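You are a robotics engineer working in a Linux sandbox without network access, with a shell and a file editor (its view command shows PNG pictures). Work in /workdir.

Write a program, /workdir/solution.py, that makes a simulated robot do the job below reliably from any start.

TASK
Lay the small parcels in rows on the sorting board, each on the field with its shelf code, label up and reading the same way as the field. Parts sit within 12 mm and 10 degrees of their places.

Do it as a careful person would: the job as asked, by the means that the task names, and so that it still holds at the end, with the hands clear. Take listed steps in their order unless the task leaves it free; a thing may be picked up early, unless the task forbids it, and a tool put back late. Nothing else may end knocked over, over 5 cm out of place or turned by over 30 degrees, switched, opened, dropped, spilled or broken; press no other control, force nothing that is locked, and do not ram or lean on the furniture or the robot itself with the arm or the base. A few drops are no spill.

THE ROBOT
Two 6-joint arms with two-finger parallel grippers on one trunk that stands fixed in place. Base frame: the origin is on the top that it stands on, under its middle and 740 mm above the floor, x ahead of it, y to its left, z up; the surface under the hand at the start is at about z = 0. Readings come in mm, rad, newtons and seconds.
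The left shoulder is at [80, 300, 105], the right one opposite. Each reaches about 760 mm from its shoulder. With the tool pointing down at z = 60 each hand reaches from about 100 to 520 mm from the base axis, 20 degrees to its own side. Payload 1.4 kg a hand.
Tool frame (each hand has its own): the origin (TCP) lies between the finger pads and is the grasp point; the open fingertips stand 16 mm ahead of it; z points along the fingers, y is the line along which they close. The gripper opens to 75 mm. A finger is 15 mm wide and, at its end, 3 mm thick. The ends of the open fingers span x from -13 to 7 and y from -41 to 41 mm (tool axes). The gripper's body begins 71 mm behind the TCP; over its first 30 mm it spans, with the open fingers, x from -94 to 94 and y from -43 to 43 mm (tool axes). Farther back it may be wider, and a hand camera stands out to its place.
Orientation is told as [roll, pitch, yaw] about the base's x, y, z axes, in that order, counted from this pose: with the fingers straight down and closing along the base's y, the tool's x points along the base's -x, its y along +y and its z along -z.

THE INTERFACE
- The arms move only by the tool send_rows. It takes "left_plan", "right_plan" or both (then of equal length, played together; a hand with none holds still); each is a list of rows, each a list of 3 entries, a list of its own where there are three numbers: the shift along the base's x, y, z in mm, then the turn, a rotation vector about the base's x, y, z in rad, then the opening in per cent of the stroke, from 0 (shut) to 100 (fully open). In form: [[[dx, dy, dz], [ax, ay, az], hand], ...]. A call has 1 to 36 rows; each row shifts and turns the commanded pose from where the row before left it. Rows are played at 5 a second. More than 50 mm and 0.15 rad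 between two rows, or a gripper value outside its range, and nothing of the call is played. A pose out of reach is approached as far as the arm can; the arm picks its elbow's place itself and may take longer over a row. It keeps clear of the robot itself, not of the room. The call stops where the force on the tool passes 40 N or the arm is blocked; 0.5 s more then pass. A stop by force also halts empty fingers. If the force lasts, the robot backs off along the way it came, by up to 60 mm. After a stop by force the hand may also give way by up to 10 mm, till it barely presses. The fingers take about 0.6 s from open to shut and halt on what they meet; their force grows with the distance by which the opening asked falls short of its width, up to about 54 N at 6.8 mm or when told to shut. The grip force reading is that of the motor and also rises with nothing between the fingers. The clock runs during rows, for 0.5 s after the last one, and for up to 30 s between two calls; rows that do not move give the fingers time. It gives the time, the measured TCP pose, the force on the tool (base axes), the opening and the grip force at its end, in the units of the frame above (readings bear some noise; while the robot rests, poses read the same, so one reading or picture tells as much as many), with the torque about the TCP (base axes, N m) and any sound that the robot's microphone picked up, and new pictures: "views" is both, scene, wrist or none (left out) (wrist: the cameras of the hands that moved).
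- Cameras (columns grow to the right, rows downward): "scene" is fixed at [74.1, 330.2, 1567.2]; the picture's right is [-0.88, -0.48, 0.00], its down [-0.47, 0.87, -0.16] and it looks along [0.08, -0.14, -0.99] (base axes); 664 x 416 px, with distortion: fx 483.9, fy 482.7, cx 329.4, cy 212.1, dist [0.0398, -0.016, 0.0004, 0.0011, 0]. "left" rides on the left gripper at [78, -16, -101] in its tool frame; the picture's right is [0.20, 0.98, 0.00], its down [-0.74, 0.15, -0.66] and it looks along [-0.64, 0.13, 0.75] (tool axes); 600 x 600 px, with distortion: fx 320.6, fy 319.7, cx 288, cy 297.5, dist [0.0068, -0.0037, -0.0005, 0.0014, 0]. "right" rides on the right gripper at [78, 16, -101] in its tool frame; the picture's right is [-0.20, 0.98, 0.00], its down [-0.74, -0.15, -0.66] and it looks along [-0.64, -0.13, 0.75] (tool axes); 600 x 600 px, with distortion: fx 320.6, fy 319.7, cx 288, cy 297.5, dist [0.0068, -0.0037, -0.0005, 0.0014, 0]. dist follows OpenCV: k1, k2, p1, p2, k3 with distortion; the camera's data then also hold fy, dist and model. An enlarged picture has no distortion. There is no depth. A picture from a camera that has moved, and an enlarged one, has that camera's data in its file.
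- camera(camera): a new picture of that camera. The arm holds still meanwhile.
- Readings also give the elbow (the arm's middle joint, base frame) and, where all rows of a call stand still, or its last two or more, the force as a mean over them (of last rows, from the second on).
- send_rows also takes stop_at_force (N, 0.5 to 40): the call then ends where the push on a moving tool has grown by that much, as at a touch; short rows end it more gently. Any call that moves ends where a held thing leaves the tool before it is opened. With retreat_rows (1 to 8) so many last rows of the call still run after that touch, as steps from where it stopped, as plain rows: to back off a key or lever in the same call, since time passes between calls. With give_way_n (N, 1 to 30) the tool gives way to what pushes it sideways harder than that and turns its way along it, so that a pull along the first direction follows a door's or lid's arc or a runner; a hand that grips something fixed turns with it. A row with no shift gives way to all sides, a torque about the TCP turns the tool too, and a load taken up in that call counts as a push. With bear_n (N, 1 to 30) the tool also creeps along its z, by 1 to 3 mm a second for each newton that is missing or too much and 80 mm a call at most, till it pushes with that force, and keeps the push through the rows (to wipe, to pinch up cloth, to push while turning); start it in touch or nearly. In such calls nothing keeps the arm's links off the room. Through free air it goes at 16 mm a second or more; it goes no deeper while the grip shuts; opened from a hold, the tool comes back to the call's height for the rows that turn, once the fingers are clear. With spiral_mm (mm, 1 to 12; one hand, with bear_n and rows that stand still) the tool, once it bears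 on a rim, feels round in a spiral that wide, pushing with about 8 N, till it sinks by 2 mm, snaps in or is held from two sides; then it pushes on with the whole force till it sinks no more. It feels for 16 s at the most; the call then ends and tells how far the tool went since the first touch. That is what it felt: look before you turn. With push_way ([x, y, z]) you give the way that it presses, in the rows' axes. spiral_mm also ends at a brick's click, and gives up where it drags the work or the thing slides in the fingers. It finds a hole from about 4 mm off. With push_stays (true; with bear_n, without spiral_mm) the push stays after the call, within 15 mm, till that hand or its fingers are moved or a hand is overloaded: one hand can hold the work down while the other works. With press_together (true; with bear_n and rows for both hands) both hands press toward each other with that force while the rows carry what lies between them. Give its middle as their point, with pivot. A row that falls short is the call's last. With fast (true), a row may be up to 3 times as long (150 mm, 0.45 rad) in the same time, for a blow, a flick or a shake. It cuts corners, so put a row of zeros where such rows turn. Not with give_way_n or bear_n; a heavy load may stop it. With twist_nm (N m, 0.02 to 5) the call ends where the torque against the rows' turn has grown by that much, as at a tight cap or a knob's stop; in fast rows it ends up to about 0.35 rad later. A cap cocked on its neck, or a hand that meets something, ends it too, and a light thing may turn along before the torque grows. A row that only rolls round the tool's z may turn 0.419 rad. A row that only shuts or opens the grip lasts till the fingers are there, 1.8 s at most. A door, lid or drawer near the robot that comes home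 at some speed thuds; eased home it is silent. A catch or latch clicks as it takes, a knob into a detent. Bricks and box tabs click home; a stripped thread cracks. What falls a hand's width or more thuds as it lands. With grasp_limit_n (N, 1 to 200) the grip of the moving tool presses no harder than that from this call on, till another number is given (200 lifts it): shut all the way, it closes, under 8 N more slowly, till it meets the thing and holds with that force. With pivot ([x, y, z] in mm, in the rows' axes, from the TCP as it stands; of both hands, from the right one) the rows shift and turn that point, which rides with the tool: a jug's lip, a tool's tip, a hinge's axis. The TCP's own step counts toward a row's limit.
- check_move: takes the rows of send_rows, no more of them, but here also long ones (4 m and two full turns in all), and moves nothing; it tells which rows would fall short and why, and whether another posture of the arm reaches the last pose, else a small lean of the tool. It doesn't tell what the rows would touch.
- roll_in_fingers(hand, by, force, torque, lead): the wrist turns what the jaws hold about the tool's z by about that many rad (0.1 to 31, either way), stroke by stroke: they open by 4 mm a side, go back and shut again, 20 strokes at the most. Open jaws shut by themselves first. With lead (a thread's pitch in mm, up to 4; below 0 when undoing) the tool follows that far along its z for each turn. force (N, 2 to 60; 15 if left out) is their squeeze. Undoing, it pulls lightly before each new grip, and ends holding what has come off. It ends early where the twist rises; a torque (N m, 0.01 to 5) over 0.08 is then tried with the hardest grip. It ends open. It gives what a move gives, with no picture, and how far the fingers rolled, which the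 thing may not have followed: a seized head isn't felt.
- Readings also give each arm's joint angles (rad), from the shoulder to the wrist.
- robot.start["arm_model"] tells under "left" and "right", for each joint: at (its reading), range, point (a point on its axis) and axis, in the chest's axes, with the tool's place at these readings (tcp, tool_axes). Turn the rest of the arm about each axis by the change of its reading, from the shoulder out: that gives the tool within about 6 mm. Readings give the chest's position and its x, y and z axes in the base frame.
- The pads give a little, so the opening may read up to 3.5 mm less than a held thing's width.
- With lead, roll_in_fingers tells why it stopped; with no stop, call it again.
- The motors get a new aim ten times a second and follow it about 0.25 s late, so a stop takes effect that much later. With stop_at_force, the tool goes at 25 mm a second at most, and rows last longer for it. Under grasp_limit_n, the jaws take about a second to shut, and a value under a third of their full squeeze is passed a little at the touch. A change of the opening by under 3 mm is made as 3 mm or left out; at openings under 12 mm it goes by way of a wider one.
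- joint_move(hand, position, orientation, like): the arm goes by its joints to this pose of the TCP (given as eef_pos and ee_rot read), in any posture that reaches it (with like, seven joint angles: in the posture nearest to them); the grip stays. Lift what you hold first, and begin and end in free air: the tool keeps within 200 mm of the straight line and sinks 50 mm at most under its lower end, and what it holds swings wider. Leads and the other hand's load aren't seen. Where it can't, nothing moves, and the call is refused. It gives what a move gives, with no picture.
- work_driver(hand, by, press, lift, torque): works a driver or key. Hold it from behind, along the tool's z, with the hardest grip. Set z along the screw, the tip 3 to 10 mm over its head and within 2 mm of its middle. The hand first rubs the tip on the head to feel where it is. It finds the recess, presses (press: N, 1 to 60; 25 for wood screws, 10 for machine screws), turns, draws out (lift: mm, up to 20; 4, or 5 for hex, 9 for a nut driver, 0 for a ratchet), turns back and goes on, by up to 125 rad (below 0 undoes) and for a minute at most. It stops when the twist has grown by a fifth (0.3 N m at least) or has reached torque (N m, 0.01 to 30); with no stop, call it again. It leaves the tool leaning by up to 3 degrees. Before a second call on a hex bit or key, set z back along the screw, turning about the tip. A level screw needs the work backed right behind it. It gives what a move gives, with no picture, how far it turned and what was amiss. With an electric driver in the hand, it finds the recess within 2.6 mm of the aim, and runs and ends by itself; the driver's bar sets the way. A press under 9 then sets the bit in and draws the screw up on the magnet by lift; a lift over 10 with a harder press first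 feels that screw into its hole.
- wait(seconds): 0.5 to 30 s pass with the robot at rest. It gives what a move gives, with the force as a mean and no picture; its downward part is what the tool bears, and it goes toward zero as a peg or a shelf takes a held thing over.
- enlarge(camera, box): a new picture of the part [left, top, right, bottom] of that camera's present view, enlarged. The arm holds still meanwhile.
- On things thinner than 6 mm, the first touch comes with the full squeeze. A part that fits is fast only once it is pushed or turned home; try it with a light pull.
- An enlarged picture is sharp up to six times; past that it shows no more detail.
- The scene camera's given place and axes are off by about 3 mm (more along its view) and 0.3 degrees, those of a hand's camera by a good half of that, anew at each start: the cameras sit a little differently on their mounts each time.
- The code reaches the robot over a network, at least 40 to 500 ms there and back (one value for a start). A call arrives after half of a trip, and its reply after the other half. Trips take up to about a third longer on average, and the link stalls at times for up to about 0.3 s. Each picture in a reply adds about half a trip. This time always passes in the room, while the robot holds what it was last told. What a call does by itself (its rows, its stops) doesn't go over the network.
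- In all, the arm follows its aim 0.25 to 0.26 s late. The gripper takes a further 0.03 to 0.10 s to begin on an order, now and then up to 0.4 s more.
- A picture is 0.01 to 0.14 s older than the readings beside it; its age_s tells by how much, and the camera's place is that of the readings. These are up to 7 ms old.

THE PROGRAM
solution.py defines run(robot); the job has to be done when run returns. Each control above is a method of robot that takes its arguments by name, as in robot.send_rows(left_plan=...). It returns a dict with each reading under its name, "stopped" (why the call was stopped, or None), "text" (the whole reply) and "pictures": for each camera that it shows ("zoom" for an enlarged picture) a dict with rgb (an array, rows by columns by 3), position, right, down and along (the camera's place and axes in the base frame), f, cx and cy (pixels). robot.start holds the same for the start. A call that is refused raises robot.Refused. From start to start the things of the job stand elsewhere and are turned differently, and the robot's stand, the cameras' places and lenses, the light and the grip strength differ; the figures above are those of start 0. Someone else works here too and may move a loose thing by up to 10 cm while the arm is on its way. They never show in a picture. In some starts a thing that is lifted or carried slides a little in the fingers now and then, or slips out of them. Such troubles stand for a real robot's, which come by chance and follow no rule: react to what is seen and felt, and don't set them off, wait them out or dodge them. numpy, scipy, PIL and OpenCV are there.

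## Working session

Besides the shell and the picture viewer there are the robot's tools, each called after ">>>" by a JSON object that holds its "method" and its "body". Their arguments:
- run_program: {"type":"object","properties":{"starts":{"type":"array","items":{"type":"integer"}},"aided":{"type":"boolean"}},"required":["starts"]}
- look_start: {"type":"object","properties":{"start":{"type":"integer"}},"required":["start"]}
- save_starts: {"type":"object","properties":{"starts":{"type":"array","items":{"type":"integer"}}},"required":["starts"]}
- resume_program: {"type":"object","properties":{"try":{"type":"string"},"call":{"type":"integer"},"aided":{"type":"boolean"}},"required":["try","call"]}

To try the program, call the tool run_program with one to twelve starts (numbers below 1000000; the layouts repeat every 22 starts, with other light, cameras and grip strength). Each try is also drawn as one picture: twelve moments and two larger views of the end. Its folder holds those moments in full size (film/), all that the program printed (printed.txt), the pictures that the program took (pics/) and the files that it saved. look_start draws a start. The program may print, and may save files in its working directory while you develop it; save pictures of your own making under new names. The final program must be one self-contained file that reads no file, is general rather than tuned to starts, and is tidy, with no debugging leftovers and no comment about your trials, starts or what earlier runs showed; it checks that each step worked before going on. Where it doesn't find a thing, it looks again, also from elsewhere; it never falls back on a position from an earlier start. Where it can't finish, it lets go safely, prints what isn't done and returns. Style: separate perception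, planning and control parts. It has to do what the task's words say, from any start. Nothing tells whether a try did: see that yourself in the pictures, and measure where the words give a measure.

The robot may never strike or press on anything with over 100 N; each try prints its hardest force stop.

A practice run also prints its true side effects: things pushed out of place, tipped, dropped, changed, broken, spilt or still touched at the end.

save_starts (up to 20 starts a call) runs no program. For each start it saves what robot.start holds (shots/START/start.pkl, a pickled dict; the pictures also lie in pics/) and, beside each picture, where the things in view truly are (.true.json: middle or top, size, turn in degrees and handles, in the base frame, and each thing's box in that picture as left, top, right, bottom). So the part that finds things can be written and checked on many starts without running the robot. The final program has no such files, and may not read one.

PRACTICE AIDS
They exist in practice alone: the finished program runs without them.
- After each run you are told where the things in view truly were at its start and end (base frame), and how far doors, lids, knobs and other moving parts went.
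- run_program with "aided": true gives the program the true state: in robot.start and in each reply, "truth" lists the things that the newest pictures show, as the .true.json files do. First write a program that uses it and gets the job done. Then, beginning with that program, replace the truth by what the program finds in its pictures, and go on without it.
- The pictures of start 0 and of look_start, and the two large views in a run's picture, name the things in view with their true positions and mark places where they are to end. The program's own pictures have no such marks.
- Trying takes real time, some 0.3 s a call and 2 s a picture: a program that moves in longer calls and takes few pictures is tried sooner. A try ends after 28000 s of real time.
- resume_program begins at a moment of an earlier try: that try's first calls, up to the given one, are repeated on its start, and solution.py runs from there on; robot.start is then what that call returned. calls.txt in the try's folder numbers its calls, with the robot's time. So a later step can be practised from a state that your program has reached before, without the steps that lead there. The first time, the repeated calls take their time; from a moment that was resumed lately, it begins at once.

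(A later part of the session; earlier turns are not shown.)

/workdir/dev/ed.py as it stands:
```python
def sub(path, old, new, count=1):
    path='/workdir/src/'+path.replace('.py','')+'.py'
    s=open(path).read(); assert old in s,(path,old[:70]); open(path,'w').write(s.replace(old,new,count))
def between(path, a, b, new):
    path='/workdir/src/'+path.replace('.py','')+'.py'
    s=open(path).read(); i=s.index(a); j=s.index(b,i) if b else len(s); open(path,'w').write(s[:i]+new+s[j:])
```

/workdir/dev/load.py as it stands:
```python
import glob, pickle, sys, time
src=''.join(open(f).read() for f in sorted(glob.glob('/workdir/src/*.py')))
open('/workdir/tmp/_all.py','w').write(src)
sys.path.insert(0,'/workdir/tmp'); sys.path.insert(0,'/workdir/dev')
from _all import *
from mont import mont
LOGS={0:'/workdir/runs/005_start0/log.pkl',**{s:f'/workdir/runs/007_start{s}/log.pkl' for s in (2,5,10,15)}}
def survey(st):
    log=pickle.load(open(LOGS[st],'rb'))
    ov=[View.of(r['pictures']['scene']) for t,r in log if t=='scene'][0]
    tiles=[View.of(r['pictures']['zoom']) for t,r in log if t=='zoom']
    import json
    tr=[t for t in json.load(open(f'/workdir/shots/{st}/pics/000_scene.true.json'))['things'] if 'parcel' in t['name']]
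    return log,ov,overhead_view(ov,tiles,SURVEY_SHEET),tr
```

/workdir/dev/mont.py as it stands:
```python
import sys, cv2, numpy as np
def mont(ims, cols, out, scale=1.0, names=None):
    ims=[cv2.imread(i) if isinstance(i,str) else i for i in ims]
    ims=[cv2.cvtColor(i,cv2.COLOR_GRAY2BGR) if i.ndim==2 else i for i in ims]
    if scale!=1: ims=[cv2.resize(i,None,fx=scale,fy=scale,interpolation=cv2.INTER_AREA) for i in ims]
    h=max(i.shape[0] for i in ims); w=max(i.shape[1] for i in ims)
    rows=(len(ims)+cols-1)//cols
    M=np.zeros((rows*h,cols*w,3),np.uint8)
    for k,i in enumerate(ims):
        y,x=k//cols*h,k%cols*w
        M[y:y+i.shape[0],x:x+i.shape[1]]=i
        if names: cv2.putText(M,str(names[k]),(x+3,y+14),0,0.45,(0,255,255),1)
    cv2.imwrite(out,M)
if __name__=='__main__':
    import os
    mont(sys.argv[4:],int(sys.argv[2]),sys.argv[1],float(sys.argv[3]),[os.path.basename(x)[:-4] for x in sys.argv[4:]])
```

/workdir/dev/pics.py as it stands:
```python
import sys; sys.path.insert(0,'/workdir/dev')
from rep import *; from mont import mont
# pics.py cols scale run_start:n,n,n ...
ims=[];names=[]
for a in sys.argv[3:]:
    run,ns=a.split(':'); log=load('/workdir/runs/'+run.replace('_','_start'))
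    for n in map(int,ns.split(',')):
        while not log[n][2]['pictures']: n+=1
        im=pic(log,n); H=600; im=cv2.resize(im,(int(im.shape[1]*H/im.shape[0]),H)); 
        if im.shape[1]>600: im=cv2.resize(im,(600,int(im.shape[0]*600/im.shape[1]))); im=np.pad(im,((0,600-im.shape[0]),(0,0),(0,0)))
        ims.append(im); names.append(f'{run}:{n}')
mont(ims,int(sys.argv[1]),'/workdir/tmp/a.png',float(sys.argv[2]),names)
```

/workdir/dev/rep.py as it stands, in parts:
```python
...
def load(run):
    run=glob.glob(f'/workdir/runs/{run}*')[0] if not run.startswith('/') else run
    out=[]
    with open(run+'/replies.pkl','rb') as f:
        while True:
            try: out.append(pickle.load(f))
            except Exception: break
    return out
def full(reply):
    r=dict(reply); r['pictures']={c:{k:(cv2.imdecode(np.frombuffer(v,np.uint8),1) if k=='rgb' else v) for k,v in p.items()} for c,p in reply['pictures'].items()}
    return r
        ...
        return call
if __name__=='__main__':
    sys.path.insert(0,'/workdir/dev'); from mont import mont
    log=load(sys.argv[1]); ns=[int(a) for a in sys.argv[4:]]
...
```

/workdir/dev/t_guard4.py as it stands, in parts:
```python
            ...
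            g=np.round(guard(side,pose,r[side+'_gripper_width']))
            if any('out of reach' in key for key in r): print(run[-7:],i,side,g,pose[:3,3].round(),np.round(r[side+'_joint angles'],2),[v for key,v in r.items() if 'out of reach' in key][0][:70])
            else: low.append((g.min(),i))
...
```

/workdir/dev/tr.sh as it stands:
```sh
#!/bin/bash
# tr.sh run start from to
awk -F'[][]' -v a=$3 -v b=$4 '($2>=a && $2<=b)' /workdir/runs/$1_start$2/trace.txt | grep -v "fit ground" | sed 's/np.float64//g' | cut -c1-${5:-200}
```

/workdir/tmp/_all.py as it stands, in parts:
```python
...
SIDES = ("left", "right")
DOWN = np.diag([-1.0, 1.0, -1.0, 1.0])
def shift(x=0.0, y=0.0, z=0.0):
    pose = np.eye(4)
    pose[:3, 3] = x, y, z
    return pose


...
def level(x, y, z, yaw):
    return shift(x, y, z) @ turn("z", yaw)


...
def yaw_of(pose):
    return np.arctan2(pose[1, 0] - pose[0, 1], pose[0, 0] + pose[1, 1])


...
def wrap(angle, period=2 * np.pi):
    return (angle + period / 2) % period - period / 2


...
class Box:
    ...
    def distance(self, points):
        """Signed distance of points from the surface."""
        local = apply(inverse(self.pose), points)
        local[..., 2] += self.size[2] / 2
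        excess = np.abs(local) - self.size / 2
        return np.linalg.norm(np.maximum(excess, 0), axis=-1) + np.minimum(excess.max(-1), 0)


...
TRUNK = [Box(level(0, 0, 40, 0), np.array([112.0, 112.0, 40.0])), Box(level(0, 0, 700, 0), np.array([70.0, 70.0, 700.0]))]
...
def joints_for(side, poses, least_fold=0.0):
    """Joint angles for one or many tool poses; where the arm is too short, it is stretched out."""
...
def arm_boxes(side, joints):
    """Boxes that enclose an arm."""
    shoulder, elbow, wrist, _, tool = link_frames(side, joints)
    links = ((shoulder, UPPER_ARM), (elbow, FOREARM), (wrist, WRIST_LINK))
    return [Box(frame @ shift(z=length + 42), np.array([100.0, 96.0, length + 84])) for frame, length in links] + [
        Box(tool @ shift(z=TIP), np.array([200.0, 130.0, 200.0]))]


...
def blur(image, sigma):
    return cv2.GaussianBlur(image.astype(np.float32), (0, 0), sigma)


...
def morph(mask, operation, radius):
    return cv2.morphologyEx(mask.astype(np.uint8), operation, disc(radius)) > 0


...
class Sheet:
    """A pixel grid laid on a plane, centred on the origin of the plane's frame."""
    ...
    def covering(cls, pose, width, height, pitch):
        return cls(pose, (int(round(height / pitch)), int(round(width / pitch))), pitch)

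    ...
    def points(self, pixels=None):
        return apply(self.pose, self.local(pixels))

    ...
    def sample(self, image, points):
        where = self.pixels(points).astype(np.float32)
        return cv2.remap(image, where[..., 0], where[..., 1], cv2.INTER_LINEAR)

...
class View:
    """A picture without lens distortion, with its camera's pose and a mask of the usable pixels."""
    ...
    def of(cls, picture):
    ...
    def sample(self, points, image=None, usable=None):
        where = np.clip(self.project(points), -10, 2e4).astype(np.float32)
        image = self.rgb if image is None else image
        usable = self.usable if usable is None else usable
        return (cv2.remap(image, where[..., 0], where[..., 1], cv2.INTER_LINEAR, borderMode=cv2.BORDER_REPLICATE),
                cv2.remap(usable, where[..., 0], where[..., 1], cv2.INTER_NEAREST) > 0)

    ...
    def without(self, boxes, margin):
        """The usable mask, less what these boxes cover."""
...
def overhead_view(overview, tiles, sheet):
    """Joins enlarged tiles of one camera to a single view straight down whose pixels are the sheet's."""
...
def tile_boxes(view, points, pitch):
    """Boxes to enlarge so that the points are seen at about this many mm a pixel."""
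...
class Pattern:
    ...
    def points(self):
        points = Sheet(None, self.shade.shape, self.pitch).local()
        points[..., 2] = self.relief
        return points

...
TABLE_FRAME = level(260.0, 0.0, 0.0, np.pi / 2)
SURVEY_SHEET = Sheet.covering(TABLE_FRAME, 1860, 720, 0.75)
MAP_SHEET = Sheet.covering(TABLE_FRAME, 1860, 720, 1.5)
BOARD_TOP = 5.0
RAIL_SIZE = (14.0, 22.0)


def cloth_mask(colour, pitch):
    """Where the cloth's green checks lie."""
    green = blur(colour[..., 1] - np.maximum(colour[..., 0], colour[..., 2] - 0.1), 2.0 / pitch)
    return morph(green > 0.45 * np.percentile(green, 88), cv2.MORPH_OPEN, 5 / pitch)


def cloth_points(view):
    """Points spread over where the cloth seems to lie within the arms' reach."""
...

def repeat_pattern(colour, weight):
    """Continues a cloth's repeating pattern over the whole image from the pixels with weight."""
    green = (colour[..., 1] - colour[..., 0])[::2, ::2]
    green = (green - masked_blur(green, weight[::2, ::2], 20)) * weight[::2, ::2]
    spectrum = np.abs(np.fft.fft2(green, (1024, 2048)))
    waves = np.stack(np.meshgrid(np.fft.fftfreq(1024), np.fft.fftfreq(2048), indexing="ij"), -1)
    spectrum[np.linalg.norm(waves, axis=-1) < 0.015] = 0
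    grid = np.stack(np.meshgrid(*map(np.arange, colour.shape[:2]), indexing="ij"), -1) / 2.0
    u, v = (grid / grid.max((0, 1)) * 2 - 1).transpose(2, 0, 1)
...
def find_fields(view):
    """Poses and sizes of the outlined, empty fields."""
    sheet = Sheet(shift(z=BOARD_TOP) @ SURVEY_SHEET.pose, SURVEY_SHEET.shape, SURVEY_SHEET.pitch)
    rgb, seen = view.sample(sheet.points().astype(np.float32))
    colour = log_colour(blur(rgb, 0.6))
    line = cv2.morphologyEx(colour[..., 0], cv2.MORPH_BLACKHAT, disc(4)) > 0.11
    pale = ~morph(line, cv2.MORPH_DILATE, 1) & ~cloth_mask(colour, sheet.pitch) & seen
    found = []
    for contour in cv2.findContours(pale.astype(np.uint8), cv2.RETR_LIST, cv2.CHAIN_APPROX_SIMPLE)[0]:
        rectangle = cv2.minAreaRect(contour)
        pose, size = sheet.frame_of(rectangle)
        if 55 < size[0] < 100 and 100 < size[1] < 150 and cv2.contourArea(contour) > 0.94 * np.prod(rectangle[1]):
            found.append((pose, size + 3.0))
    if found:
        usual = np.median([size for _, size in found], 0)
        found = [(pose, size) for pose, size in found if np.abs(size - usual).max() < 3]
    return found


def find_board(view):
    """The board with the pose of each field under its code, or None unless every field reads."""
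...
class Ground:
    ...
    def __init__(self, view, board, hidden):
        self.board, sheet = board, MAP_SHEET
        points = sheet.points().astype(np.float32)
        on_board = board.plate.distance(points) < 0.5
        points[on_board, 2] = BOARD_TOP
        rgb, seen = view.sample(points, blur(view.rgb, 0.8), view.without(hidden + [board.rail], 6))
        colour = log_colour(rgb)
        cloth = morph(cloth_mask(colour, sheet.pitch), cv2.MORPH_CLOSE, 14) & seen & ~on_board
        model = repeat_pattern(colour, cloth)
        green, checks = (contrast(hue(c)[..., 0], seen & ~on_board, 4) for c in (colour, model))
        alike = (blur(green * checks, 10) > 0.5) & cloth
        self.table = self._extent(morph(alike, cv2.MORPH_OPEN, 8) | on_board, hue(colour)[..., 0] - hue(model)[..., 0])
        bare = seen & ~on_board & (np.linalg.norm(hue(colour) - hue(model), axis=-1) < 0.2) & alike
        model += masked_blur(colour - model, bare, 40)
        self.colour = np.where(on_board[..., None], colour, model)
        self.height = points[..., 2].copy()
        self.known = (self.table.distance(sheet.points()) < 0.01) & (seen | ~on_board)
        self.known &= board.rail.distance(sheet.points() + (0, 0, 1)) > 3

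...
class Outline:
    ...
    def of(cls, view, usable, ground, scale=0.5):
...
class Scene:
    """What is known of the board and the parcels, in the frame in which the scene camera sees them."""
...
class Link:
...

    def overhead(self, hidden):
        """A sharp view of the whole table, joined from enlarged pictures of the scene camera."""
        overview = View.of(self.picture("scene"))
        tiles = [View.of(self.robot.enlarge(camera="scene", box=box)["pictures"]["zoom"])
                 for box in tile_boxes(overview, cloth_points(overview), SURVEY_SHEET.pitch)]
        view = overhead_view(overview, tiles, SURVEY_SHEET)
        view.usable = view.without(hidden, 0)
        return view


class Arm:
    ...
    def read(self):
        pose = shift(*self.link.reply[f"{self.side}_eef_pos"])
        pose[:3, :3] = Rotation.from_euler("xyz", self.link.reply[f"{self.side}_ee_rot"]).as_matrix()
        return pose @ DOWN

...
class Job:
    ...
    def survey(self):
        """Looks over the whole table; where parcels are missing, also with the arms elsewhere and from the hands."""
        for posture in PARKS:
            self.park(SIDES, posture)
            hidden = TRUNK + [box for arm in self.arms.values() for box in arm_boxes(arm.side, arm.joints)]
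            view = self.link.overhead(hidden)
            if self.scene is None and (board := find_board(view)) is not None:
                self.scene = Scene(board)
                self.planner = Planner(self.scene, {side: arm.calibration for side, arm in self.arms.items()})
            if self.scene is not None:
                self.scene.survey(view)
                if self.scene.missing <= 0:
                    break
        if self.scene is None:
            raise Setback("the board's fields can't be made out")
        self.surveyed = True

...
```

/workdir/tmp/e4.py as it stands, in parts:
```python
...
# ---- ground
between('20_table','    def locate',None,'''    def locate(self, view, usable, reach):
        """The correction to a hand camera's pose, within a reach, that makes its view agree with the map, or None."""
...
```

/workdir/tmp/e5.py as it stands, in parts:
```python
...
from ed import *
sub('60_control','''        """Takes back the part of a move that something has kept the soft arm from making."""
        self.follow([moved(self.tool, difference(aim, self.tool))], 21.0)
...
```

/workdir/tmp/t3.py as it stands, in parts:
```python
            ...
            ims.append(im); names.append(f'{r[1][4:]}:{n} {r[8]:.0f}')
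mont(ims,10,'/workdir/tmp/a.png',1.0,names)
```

```bash
cd /workdir; python3 - <<'EOF'
import sys; sys.path.insert(0,'dev')
from ed import *
f='20_table'
between(f,'def cloth_mask(','def repeat_pattern(','''def cloth_mask(colour, seen, pitch):
    """Where the cloth's green checks lie. The palest things in view tell the picture's colour cast."""
    paleness = colour.min(-1)
    colour = colour - np.median(colour[seen & (paleness >= np.percentile(paleness[seen], 88))], 0)
    green = blur(colour[..., 1] - np.maximum(colour[..., 0], colour[..., 2] - 0.1), 2.0 / pitch)
    return morph(green > 0.45 * np.percentile(green[seen], 88), cv2.MORPH_OPEN, 5 / pitch)


''')
sub(f,''' & ~cloth_mask(colour, sheet.pitch) & seen
''',''' & seen
''')
sub(f,'cloth_mask(colour, sheet.pitch), cv2.MORPH_CLOSE, 14)','cloth_mask(colour, seen, sheet.pitch), cv2.MORPH_CLOSE, 14)')
sub(f,'''BOARD_TOP = 5.0
''','''WORK_AREA = Sheet.covering(TABLE_FRAME, 1800, 560, 5.0).points().reshape(-1, 3)
BOARD_TOP = 5.0
''')
sub('60_control','''    def overhead(self, hidden):
        """A sharp view of the whole table, joined from enlarged pictures of the scene camera."""''','''    def overhead(self, area, hidden):
        """A sharp view of the points of an area, joined from enlarged pictures of the scene camera."""''')
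sub('60_control','tile_boxes(overview, cloth_points(overview), SURVEY_SHEET.pitch)','tile_boxes(overview, area, SURVEY_SHEET.pitch)')
sub('70_job','''            view = self.link.overhead(hidden)
''','''            area = WORK_AREA if self.scene is None else WORK_AREA[self.scene.ground.table.distance(WORK_AREA) < 70]
            view = self.link.overhead(area, hidden)
''')
EOF
cat > dev/t_stress.py <<'EOF'
"""Survey on recorded first pictures, with extra cast, blur and grain."""
import sys,os; sys.path.insert(0,'/workdir/dev')
from load import *
from rep import full
cv2.setNumThreads(1)
RUNS=[os.path.basename(p)[4:-4] for p in sorted(glob.glob('/workdir/tmp/raw_*.pkl'))]
SZ=dict(zip([f"{a}-{b}" for a in (8, 11) for b in range(1, 7)], [(52,108,50),(50,104,42),(46,88,54),(54,100,36),(48,110,46),(52,92,40),(48,98,33),(54,106,45),(46,102,38),(50,86,48),(52,96,31),(47,94,43)]))
def spoil(rgb,p,rng):
    if p is None: return rgb
    x=rgb.astype(np.float32)*p['gain']
    if p['blur']>0.2: x=blur(x,p['blur'])
    x=x+rng.normal(0,p['noise'],x.shape)
    return np.clip(x,0,255).astype(np.uint8)
def raw_view(run,p=None,seed=0):
    rng=np.random.default_rng(seed)
    start,park,pics=pickle.load(open(f'/workdir/tmp/raw_{run}.pkl','rb'))
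    vs=[]
    for name,kw,r in pics:
        pic=next(iter(full(r)['pictures'].values())); pic['rgb']=spoil(pic['rgb'],p,rng); vs.append(View.of(pic))
    view=overhead_view(vs[0],vs[1:],SURVEY_SHEET)
    hidden=TRUNK+[b for s in SIDES for b in arm_boxes(s,np.array(np.delete(park[2][s+'_joint angles'],2) if False else joints_for(s,read_of(park[2],s))))]
    view.usable=view.without(hidden,0)
    truth={}
    for _,_,r in [start]+pics:
        for t in r.get('truth') or []:
            if 'parcel' in t['name']: truth[min(SZ,key=lambda k:np.abs(np.array(SZ[k])-t['size']).sum())]=t
    return view,truth
def read_of(r,side):
    pose=shift(*r[side+'_eef_pos']); pose[:3,:3]=Rotation.from_euler('xyz',r[side+'_ee_rot']).as_matrix(); return pose@DOWN
def one(a):
    run,seed=a
    rng=np.random.default_rng(seed*1000+RUNS.index(run))
    p=None if seed==0 else dict(gain=np.exp(rng.uniform(-.07,.07,3)+rng.uniform(-.3,.2)),blur=rng.uniform(0,1.0),noise=rng.uniform(0,4))
    view,truth=raw_view(run,p,seed)
    b=find_board(view)
    ps='' if p is None else f"gain {p['gain'].round(2)} blur {p['blur']:.1f} noise {p['noise']:.1f}"
    if b is None: return f'{run} {seed} NO BOARD {ps} fields {len(find_fields(view))}'
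    msg=[]
    if list(b.fields)!=['11-%d'%i for i in range(1,7)]+['8-%d'%i for i in range(1,7)]: msg.append(str(list(b.fields)))
    sc=Scene(b); sc.survey(view)
    left=dict(truth)
    for q in sc.parcels:
        k=min(truth,key=lambda k:np.linalg.norm(np.array(truth[k]['centre'][:2])-q.box.pose[:2,3])); t=truth[k]
        d=np.linalg.norm(np.array(t['centre'][:2])-q.box.pose[:2,3])
        if d>30: msg.append(f"FALSE {'label' if q.label else 'outline'} {q.box.pose[:2,3].round()}"); continue
        left.pop(k,None)
        if q.label is None:
            if k not in('8-4','11-2'): msg.append(f'{k} no label')
        elif q.code!=k: msg.append(f'{k} read {q.code}')
        elif abs(wrap(yaw_of(q.box.pose)-np.radians(t['yaw'])))>0.1: msg.append(f'{k} yaw')
    msg+= [f'{k} missed' for k in left]
    return f"{run} {seed} table {sc.ground.table.size[:2].round()} {'; '.join(msg)}   {ps if msg else ''}"
if __name__=='__main__':
    from multiprocessing import Pool
    with Pool(2) as pool:
        for s in pool.imap(one,[(r,int(s)) for s in sys.argv[1:] for r in RUNS]): print(s,flush=True)
EOF
time python3 dev/t_stress.py 0 1 2
```

```text
008_0 0 table [ 609. 1204.]    
009_1 0 table [ 608. 1206.]    
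009_10 0 table [ 595. 1207.]    
009_11 0 table [ 597. 1206.]    
009_12 0 table [ 609. 1205.]    
009_15 0 table [ 607. 1206.] 11-6 no label   
009_2 0 table [ 606. 1200.]    
009_22 0 table [ 604. 1212.]    
009_5 0 table [ 603. 1208.]    
011_13 0 table [ 604. 1200.]    
011_14 0 table [ 606. 1201.]    
011_16 0 table [ 612. 1216.]    
011_17 0 table [ 604. 1207.] 8-2 read 11-2   
011_18 0 table [ 609. 1206.]    
011_19 0 table [ 574. 1203.]    
011_3 0 table [ 598. 1207.]    
011_4 0 table [ 596. 1209.] 11-1 no label   
011_6 0 table [ 610. 1200.]    
011_7 0 table [ 603. 1198.]    
011_8 0 table [ 603. 1200.]    
011_9 0 table [ 610. 1202.]    
008_0 1 table [ 609. 1203.]    
009_1 1 table [ 607. 1206.]    
009_10 1 table [ 595. 1208.]    
009_11 1 table [ 597. 1206.]    
009_12 1 table [ 609. 1206.]    
009_15 1 table [ 607. 1206.] 8-2 read 11-2; 11-6 no label   gain [0.96 1.08 0.99] blur 0.8 noise 3.9
009_2 1 table [ 606. 1200.] 8-2 read 11-2   gain [0.82 0.85 0.81] blur 0.8 noise 1.3
009_22 1 table [ 604. 1212.]    
009_5 1 table [ 602. 1208.] 8-2 read 11-2   gain [1.16 1.27 1.16] blur 1.0 noise 3.4
011_13 1 table [ 604. 1200.]    
011_14 1 table [ 606. 1202.] 8-2 read 11-2   gain [1.14 1.22 1.28] blur 0.8 noise 3.0
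011_16 1 table [ 612. 1216.]    
011_17 1 table [ 605. 1205.]    
011_18 1 table [ 609. 1208.]    
011_19 1 table [ 574. 1203.]    
011_3 1 table [ 599. 1207.]    
011_4 1 table [ 596. 1209.] 11-1 no label   gain [0.95 0.98 0.97] blur 0.4 noise 1.9
011_6 1 table [ 610. 1200.]    
011_7 1 table [ 603. 1197.]    
011_8 1 table [ 603. 1200.]    
011_9 1 table [ 610. 1201.]    
008_0 2 table [ 609. 1204.]    
009_1 2 table [ 607. 1206.] 11-4 no label   gain [1.19 1.15 1.19] blur 0.4 noise 1.3
009_10 2 table [ 596. 1208.] 8-2 read 11-2   gain [0.84 0.85 0.82] blur 0.7 noise 0.6
009_11 2 table [ 597. 1206.] 8-2 read 11-2   gain [1.19 1.29 1.25] blur 1.0 noise 0.6
009_12 2 table [ 609. 1206.]    
009_15 2 table [ 607. 1206.] 11-6 no label   gain [1.2  1.16 1.21] blur 0.0 noise 2.4
009_2 2 table [ 606. 1201.]    
009_22 2 table [ 604. 1212.]    
009_5 2 table [ 602. 1206.]    
011_13 2 table [ 604. 1200.]    
011_14 2 table [ 606. 1202.] 8-2 read 11-2   gain [0.81 0.85 0.81] blur 0.9 noise 2.0
011_16 2 table [ 612. 1216.]    
011_17 2 table [ 604. 1207.] 8-2 read 11-2   gain [0.82 0.81 0.84] blur 0.8 noise 3.2
011_18 2 table [ 609. 1206.]    
011_19 2 table [ 574. 1203.] 8-2 read 11-2   gain [1.02 0.99 0.93] blur 0.8 noise 4.0
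011_3 2 table [ 598. 1207.]    
011_4 2 table [ 595. 1209.] 11-1 no label   gain [0.97 0.89 0.88] blur 0.7 noise 3.8
011_6 2 table [ 610. 1200.]    
011_7 2 table [ 603. 1197.]    
011_8 2 table [ 603. 1200.]    
011_9 2 table [ 610. 1202.]    
real	3m22.170s
user	6m18.240s
sys	0m16.532s
```

```bash
cd /workdir; grep -h "examine 8-2\|examine 11-2" runs/011_start*/trace.txt runs/009_start*/trace.txt | sed 's/np.float64//g' | grep -o "\[([0-9].*true [0-9-]*" | sort | uniq -c | sort -k2 | head -70; cat > dev/t_x.py <<'EOF'
import sys; sys.path.insert(0,'/workdir/dev')
from t_stress import *
ims=[]
for run,k,seed in (('009_15','11-6',0),('011_4','11-1',0),('009_1','11-4',2),('011_17','8-2',0)):
    rng=np.random.default_rng(seed*1000+RUNS.index(run))
    p=None if seed==0 else dict(gain=np.exp(rng.uniform(-.07,.07,3)+rng.uniform(-.3,.2)),blur=rng.uniform(0,1.0),noise=rng.uniform(0,4))
    view,truth=raw_view(run,p,seed); t=truth[k]
    sh=Sheet.covering(level(*t['centre'][:2],42,np.radians(t['yaw'])),130,170,0.4)
    rgb,seen=view.sample(sh.points()); ims.append((rgb*(0.5+0.5*seen[...,None])).astype(np.uint8)[...,::-1].copy())
mont(ims,4,'/workdir/tmp/a.png',1.0)
EOF
python3 dev/t_x.py
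```

```text
      2 [(28, '11-1'), (25, '11-4')]) true 11-1
      2 [(36, '11-2'), (35, '8-2')]) true 8-2
      1 [(36, '8-2'), (35, '11-2')]) true 8-2
      2 [(36, '8-2'), (36, '11-2')]) true 8-2
      1 [(37, '8-2'), (35, '11-2')]) true 8-2
      1 [(37, '8-2'), (36, '11-2')]) true 8-2
      7 [(38, '8-2'), (36, '11-2')]) true 8-2
      1 [(38, '8-2'), (37, '11-2')]) true 8-2
      1 [(39, '8-2'), (35, '11-2')]) true 8-2
     12 [(39, '8-2'), (36, '11-2')]) true 8-2
      2 [(39, '8-2'), (37, '11-2')]) true 8-2
      1 [(40, '8-2'), (35, '11-2')]) true 8-2
      6 [(40, '8-2'), (36, '11-2')]) true 8-2
      1 [(40, '8-2'), (37, '11-2')]) true 8-2
      3 [(41, '11-2'), (35, '11-1')]) true 11-2
      1 [(41, '8-2'), (36, '11-2')]) true 8-2
      1 [(42, '8-2'), (37, '11-2')]) true 8-2
     36 [(43, '11-2'), (35, '11-1')]) true 11-2
```

View /workdir/tmp/a.png

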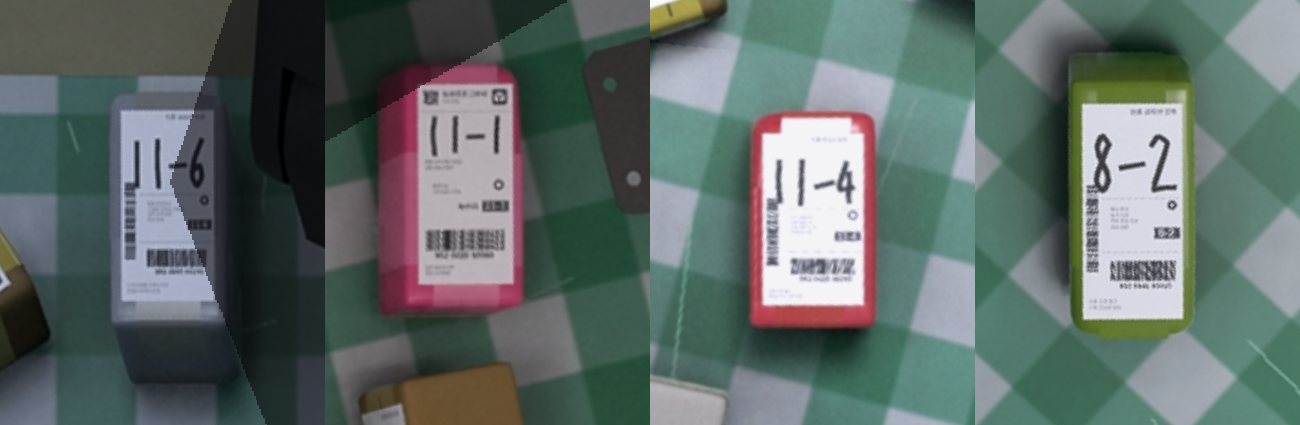

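```bash
cd /workdir; grep -n "MOVE\|INSPECT\|SETBACK\|examine\|held\|survey" runs/011_start4/trace.txt | sed 's/np.float64//g' | cut -d: -f2- | cut -c1-210 | head -60
```

```text
[12] survey 12
[12] INSPECT None (56.0,121.9,50.3 y77.2 t0.0) sideways 
[16]   examine None -> ('(56.3,130.1,49.2 y77.2 t0.0)', [42.9, 95.5, 49.2], False) true 11-1 [68.0, 128.0, 17.0] y76.0 t0
[16] MOVE None tip right tip from (56.3,130.1,49.2 y-102.8 t0.0) to (275.0,-7.4,48.1 y90.0 t60.2) grasp (0.0,0.0,-13.0 y0.0 t0.0) cost 5.0 real 53
[23]   examine None -> ('(61.2,123.6,49.2 y76.5 t0.0)', [42.5, 90.6, 49.2], [(25, '11-1'), (23, '11-4')]) true 11-1 [68.0, 128.0, 17.0] y76.0 t0
[23] INSPECT None (179.6,95.5,49.8 y86.5 t0.0) sideways 
[25]   examine None -> ('(179.8,96.3,50.6 y87.2 t0.0)', [49.9, 111.6, 50.6], False) true 11-2 [192.0, 96.0, 27.0] y85.0 t90
[25] MOVE None tip right tip from (179.8,96.3,50.6 y-92.8 t0.0) to (275.0,-6.6,51.5 y90.0 t60.7) grasp (0.0,0.0,-13.0 y0.0 t0.0) cost 4.5 real 91
[27]   examine None -> ('(176.0,93.7,50.9 y-93.5 t0.0)', [48.7, 113.0, 50.9], False) true 11-2 [192.0, 96.0, 27.0] y85.0 t90
[30]   held (0.6,0.0,-14.4 y90.0 t0.4) [ 45.  113.   50.9] tip to (275.0,-6.6,51.4 y90.0 t60.2)
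[38] INSPECT None (274.3,0.9,50.0 y89.7 t0.0) top 
[40]   examine None -> ('(284.5,-13.7,50.0 y-94.7 t0.0)', [54.5, 80.0, 45.0], [(41, '11-2'), (35, '11-1')]) true 11-2 [285.0, -10.0, 28.0] y-95.0 t0
[40] INSPECT None (356.9,-418.6,50.3 y95.5 t0.0) sideways 
[43]   examine None -> ('(355.9,-420.1,51.2 y94.0 t0.0)', [39.8, 101.8, 51.2], False) true 8-4 [366.0, -416.0, 27.0] y-63.0 t90
[43] MOVE None tip right tip from (355.9,-420.1,51.2 y94.0 t0.0) to (275.0,-113.9,47.8 y90.0 t60.2) grasp (0.0,0.0,-13.0 y0.0 t0.0) cost 5.3 real 150
[45]   examine None -> ('(357.4,-419.1,51.1 y95.5 t0.0)', [38.4, 102.6, 51.1], False) true 8-4 [366.0, -416.0, 27.0] y-63.0 t90
[48]   held (-0.6,0.0,-15.3 y90.0 t0.1) [ 36.1 102.6  51.1] tip to (275.0,-114.2,47.1 y90.0 t60.2)
[56] INSPECT None (272.6,-102.5,41.1 y90.2 t0.0) top 
[58]   examine None -> ('(272.1,-105.1,41.1 y85.4 t0.0)', [55.5, 102.8, 36.1], [(46, '8-4'), (38, '11-4')]) true 8-4 [284.0, -103.0, 23.0] y85.0 t0
[58] MOVE 8-4 place right place from (272.1,-105.1,41.1 y85.4 t0.0) to (224.1,-137.3,41.1 y90.3 t0.0) grasp (0.0,0.0,-11.1 y0.0 t0.0) cost 4.1 real 188
[60]   examine 8-4 -> ('(272.1,-105.2,41.1 y85.4 t0.0)', [55.5, 102.8, 36.1], [(46, '8-4'), (38, '11-4')]) true 8-4 [284.0, -103.0, 23.0] y85.0 t0
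[65]   held (-0.1,0.0,-14.5 y90.0 t0.3) [ 54.  102.8  36. ] place to (224.1,-137.3,41.1 y90.3 t0.0)
[72]   examine 8-4 -> ('(223.1,-136.3,41.3 y90.4 t0.0)', [54.0, 102.8, 36.3], [(46, '8-4'), (38, '11-4')]) true 8-4 [235.0, -134.0, 23.0] y90.0 t0
[72] MOVE 11-1 place right place from (61.2,123.6,49.2 y76.5 t0.0) to (365.6,-350.4,54.2 y90.3 t0.0) grasp (0.0,0.0,-13.0 y0.0 t0.0) cost 4.2 real 216
[74]   examine 11-1 -> ('(53.8,126.3,32.5 y76.2 t0.0)', [47.1, 100.3, 32.5], [(28, '11-1'), (25, '11-4')]) true 11-1 [68.0, 128.0, 17.0] y76.0 t0
[79]   held (-0.4,0.0,-6.8 y90.0 t0.1) [ 48.1 100.3  32.2] place to (365.6,-350.4,37.5 y90.3 t0.0)
[86]   examine 11-1 -> ('(363.8,-350.9,37.5 y90.4 t0.0)', [48.1, 100.3, 32.5], [(28, '11-1'), (25, '11-4')]) true 11-1 [374.0, -348.0, 22.0] y90.0 t0
[86] MOVE 11-2 place right place from (284.5,-13.7,50.0 y-94.7 t0.0) to (365.3,-279.1,50.0 y90.3 t0.0) grasp (0.0,0.0,-13.0 y-90.0 t10.0) cost 5.6 real 255
[88]   examine 11-2 -> ('(284.7,-13.9,50.0 y-94.6 t0.0)', [54.5, 80.0, 45.0], [(41, '11-2'), (35, '11-1')]) true 11-2 [285.0, -10.0, 28.0] y-95.0 t0
[90] SETBACK a parcel has moved from under the hand
[104] survey 12
[104] MOVE 8-2 place right place from (275.7,-648.0,42.0 y118.7 t0.0) to (224.8,-279.7,47.0 y90.3 t0.0) grasp (0.0,0.0,-13.0 y0.0 t0.0) cost 4.6 real 299
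[106]   examine 8-2 -> ('(274.5,-647.8,43.4 y118.4 t0.0)', [49.7, 107.2, 43.4], [(39, '8-2'), (36, '11-2')]) true 8-2 [285.0, -643.0, 21.0] y118.0 t0
[111]   held (0.5,0.0,-13.7 y90.0 t0.2) [ 50.1 107.2  43.3] place to (224.8,-279.7,48.4 y90.3 t0.0)
[118]   examine 8-2 -> ('(224.2,-281.3,46.8 y90.7 t0.0)', [50.1, 107.2, 41.8], [(40, '8-2'), (36, '11-2')]) true 8-2 [235.0, -278.0, 26.0] y90.0 t0
[118] MOVE 8-1 place left rest from (353.8,107.6,42.0 y-87.3 t0.0) to (240.0,105.0,42.0 y-90.0 t0.0) grasp (0.0,0.0,-13.0 y0.0 t0.0) cost 11.2 real 336
[122]   examine 8-1 -> ('(352.7,104.2,48.5 y-87.2 t0.0)', [52.3, 112.5, 48.5], [(30, '8-1'), (28, '8-4')]) true 8-1 [365.0, 106.0, 25.0] y-88.0 t0
[127]   held (-1.8,0.0,-11.4 y-90.0 t10.4) [ 52.  112.5  48.9] rest to (345.0,-35.0,53.5 y-135.0 t0.0)
[134]   examine 8-1 -> ('(346.5,-35.6,54.3 y-135.0 t0.0)', [52.0, 112.5, 49.3], [(29, '8-1'), (27, '8-4')]) true 8-1 [358.0, -33.0, 30.0] y-135.0 t0
[134] MOVE 8-1 place right place from (346.5,-35.6,54.3 y-135.0 t0.0) to (225.2,-351.0,54.3 y90.3 t0.0) grasp (0.0,0.0,-13.0 y0.0 t0.0) cost 5.6 real 377
[139]   examine 8-1 -> ('(346.2,-35.7,54.6 y-135.1 t0.0)', [52.0, 112.5, 49.6], [(29, '8-1'), (27, '8-4')]) true 8-1 [358.0, -33.0, 30.0] y-135.0 t0
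[144]   held (2.0,0.0,-15.0 y90.0 t0.2) [ 52.  112.5  49.5] place to (225.2,-351.0,54.6 y90.3 t0.0)
[151]   examine 8-1 -> ('(225.4,-351.3,55.0 y89.9 t0.0)', [52.0, 112.5, 50.0], [(29, '8-1'), (27, '8-4')]) true 8-1 [236.0, -348.0, 30.0] y89.0 t0
[151] MOVE 11-3 place right rest from (402.5,-685.2,42.0 y-146.6 t0.0) to (345.0,-35.0,47.0 y-135.0 t0.0) grasp (0.0,0.0,-13.0 y90.0 t20.0) cost 10.7 real 427
[153]   examine 11-3 -> ('(402.4,-687.3,38.4 y-146.9 t0.0)', [44.6, 104.7, 38.4], [(34, '11-3'), (28, '11-1')]) true 11-3 [412.0, -682.0, 19.0] y-147.0 t0
[158]   held (-4.5,0.0,-15.4 y-90.0 t20.1) [ 45.9 104.7  39.2] rest to (345.0,-35.0,43.4 y45.0 t0.0)
[166]   examine 11-3 -> ('(343.5,-34.0,43.1 y45.6 t0.0)', [45.9, 104.7, 38.1], [(33, '11-3'), (28, '11-1')]) true 11-3 [356.0, -31.0, 24.0] y46.0 t0
[166] MOVE 11-3 place right place from (343.5,-34.0,43.1 y45.6 t0.0) to (364.9,-207.9,43.1 y90.3 t0.0) grasp (0.0,0.0,-13.0 y0.0 t0.0) cost 4.1 real 469
[168]   examine 11-3 -> ('(343.7,-33.7,42.8 y45.6 t0.0)', [45.9, 104.7, 37.8], [(33, '11-3'), (28, '11-1')]) true 11-3 [356.0, -31.0, 24.0] y46.0 t0
[173]   held (1.0,0.0,-11.9 y90.0 t0.3) [ 45.9 104.7  37.6] place to (364.9,-207.9,42.8 y90.3 t0.0)
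[178] SETBACK a parcel can't be set down
[183] SETBACK a parcel can't be set down
[199] survey 12
[199] MOVE 8-3 place left rest from (221.0,317.3,42.0 y-17.5 t0.0) to (240.0,105.0,42.0 y-135.0 t0.0) grasp (0.0,0.0,-13.0 y0.0 t0.0) cost 10.1 real 534
[201]   examine 8-3 -> ('(219.4,310.0,54.3 y-17.6 t0.0)', [44.8, 87.1, 54.3], [(29, '8-3'), (23, '8-5')]) true 8-3 [234.0, 312.0, 27.0] y-18.0 t0
[206]   held (1.1,0.0,-14.2 y-90.0 t0.2) [46.1 87.1 55.1] rest to (205.0,105.0,54.3 y-90.0 t0.0)
[213]   examine 8-3 -> ('(203.3,104.1,54.3 y-90.0 t0.0)', [46.1, 87.1, 54.3], [(28, '8-3'), (24, '11-3')]) true 8-3 [217.0, 106.0, 27.0] y-90.0 t0
[213] MOVE 8-3 place right place from (203.3,104.1,54.3 y-90.0 t0.0) to (224.5,-208.5,59.3 y90.3 t0.0) grasp (0.0,0.0,-13.0 y0.0 t0.0) cost 4.7 real 568
[218]   examine 8-3 -> ('(204.1,103.8,54.6 y-90.0 t0.0)', [46.1, 87.1, 54.6], [(28, '8-3'), (24, '11-3')]) true 8-3 [217.0, 106.0, 27.0] y-90.0 t0
[224]   held (1.7,0.0,-15.7 y90.0 t0.1) [46.1 87.1 54.3] place to (224.5,-208.5,59.6 y90.3 t0.0)
```

```bash
cd /workdir; cat dev/t_all_labels.py; python3 dev/pics.py 3 0.9 011_4:40,88,90,178,183; dev/tr.sh 011 4 173 184
```

```text
import sys; sys.path.insert(0,'/workdir/dev')
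from t_replay import *
import _all as A, pickle
cv2.setNumThreads(1)
run=sys.argv[1]; log,job=first_scene(run); sc=job.scene; codes=list(sc.board.fields)
tr=truth_at(log,14); ds=[np.array(tr[p.code]['centre'][:2])-p.box.pose[:2,3] for p in sc.parcels if p.code]; off=-np.r_[np.median(ds,0),0]
out=[]; nl=0; tot=0; keep=[]
def stats(view,pose,size):
    rgb,_=view.sample(Sheet.covering(pose,*(size-5),0.75).points()); bh=cv2.morphologyEx(paperness(blur(rgb,0.6)),cv2.MORPH_BLACKHAT,disc(4))
    return [float((bh>t).mean()) for t in (0.35,0.6,0.9)]
for p in sc.parcels:
    if p.code: out.append(('scene',run,0,p.code,True,max(p.readings[0].values()),stats(sc.overview,p.box.pose,p.label_size),p.label_size,0))
for n,arm,read,tool,view in views(run,log,job):
    if tool[2,3]<100: continue
    tb=true_boxes(log,n,off); c=sc.ground.locate(view,view.without(list(tb.values())+sc.fixtures,3),30); tot+=1
    if c is None: nl+=1; continue
    arm.calibration.learn(read,c@tool); view.pose=c@view.pose
    keep.append((n,view.pose))
    if arm.width<0 or read_at(log,n,arm.side)[1]<58: continue
    for pose,size in find_labels(view,Sheet.covering(level(*(c@tool)[:2,3],42,0),300,300,0.75)):
        pose,scores=label_scores(view,pose,size,codes); px=view.project(pose[:3,3])
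        d={k:np.linalg.norm(view.on_plane(px,2*t['centre'][2])[:2]-t['centre'][:2]-off[:2]) for k,t in truth_at(log,n).items()}; k=min(d,key=d.get)
        ray=view.eye-pose[:3,3]
        out.append(('hand',run,n,k,d[k]<25 and truth_at(log,n)[k]['tilt']<20,max(scores.values()),stats(view,pose,size),size,np.degrees(np.arccos(ray[2]/np.linalg.norm(ray))),max(scores,key=scores.get),d[k]))
print(run,'not located',nl,'of',tot)
pickle.dump((out,keep,off),open(f'/workdir/tmp/lab_{run}.pkl','wb'))
[173]    rows r 1 t=378.9 F [0.7, 0.7, 0.6] w 45.4 26.6  
[173]   held (1.0,0.0,-11.9 y90.0 t0.3) [ 45.9 104.7  37.6] place to (364.9,-207.9,42.8 y90.3 t0.0)
[174]    rows r 16 t=382.8 F [0.0, 0.1, -0.8] w 45.4 27.0  
[174]    -> (366.0,-207.9,108.6 y0.3 t0.3) err [-1.8  0.6 -3.7] [-0.7  0.5 -0.1]
[175]    located r (364.4,-206.7,105.0 y108.7 t0.9) miss [0.2 0.6 0.1] [0.  0.3 0.2]
[175]      fit label ag 0.90 area 0.87 [-0.7 -1.4  0.5] [-0.1 -0.4 -0.5]
[176]    rows r 4 t=384.9 F [5.3, 2.0, 1.7] w 45.4 26.8  
[176]    -> (366.5,-206.4,69.9 y-74.9 t0.2) err [ 1.9 -1.1  3.2] [ 0.2 -1.   0.1]
[177]    rows r 9 t=387.6 F [5.6, 0.9, 12.6] w 45.4 28.8  
[177]    -> (366.5,-206.4,29.9 y-74.9 t0.2) err [ 0.9 -0.3 19.5] [ 0.2 -0.4  0.1]
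[178]    rows r 2 t=388.7 F [-1.4, 0.1, 1.3] w 45.4 28.7  
[178]    -> (368.3,-207.1,69.0 y74.6 t0.9) err [ -1.1   0.6 -18.7] [-0.3  0.5 -0.1]
[178] SETBACK a parcel can't be set down
[179]    rows r 15 t=392.4 F [-2.5, -1.1, -1.8] w 45.4 27.9  
[179]    -> (344.9,-34.6,108.6 y45.0 t0.4) err [-0.4 -1.7 -2.6] [ 0.6  0.2 -0.3]
[180]    located r (345.2,-38.0,106.1 y-131.4 t0.5) miss [ 0.7 -1.7  0. ] [-0.1  0.2 -0.1]
[180]      fit label ag 0.43 area 0.95 [  1.4  -0.3 -15.9] [-8.9 -7.9  0.3]
[180]      fit label ag 0.15 area 0.87 [-0.5  0.3 -0.2] [-2.9 -3.2 -0.2]
[181]    rows r 4 t=394.6 F [0.9, -1.1, 0.5] w 45.4 28.4  
[181]    -> (344.9,-34.6,70.1 y45.0 t0.4) err [1.4 1.8 2.2] [ 0.2 -0.1  0.2]
[182]    rows r 9 t=397.1 F [4.2, 2.7, 11.5] w 45.4 28.1  
[182]    -> (344.9,-34.6,30.1 y45.0 t0.4) err [-0.9 -0.5 19.4] [ 0.4 -0.3  0.1]
[183]    rows r 2 t=398.2 F [2.1, 0.4, 2.0] w 45.4 28.4  
[183]    -> (343.1,-35.5,68.9 y116.2 t1.4) err [  0.5   0.9 -18.5] [-0.4  0.2 -0.1]
[183] SETBACK a parcel can't be set down
[184]    rows r 5 t=399.9 F [4.1, 3.1, 10.9] w 45.4 28.3  
[184]    -> (343.6,-34.7,31.0 y90.8 t1.0) err [-0.3 -0.4 19. ] [ 0.6 -0.4 -0. ]
```

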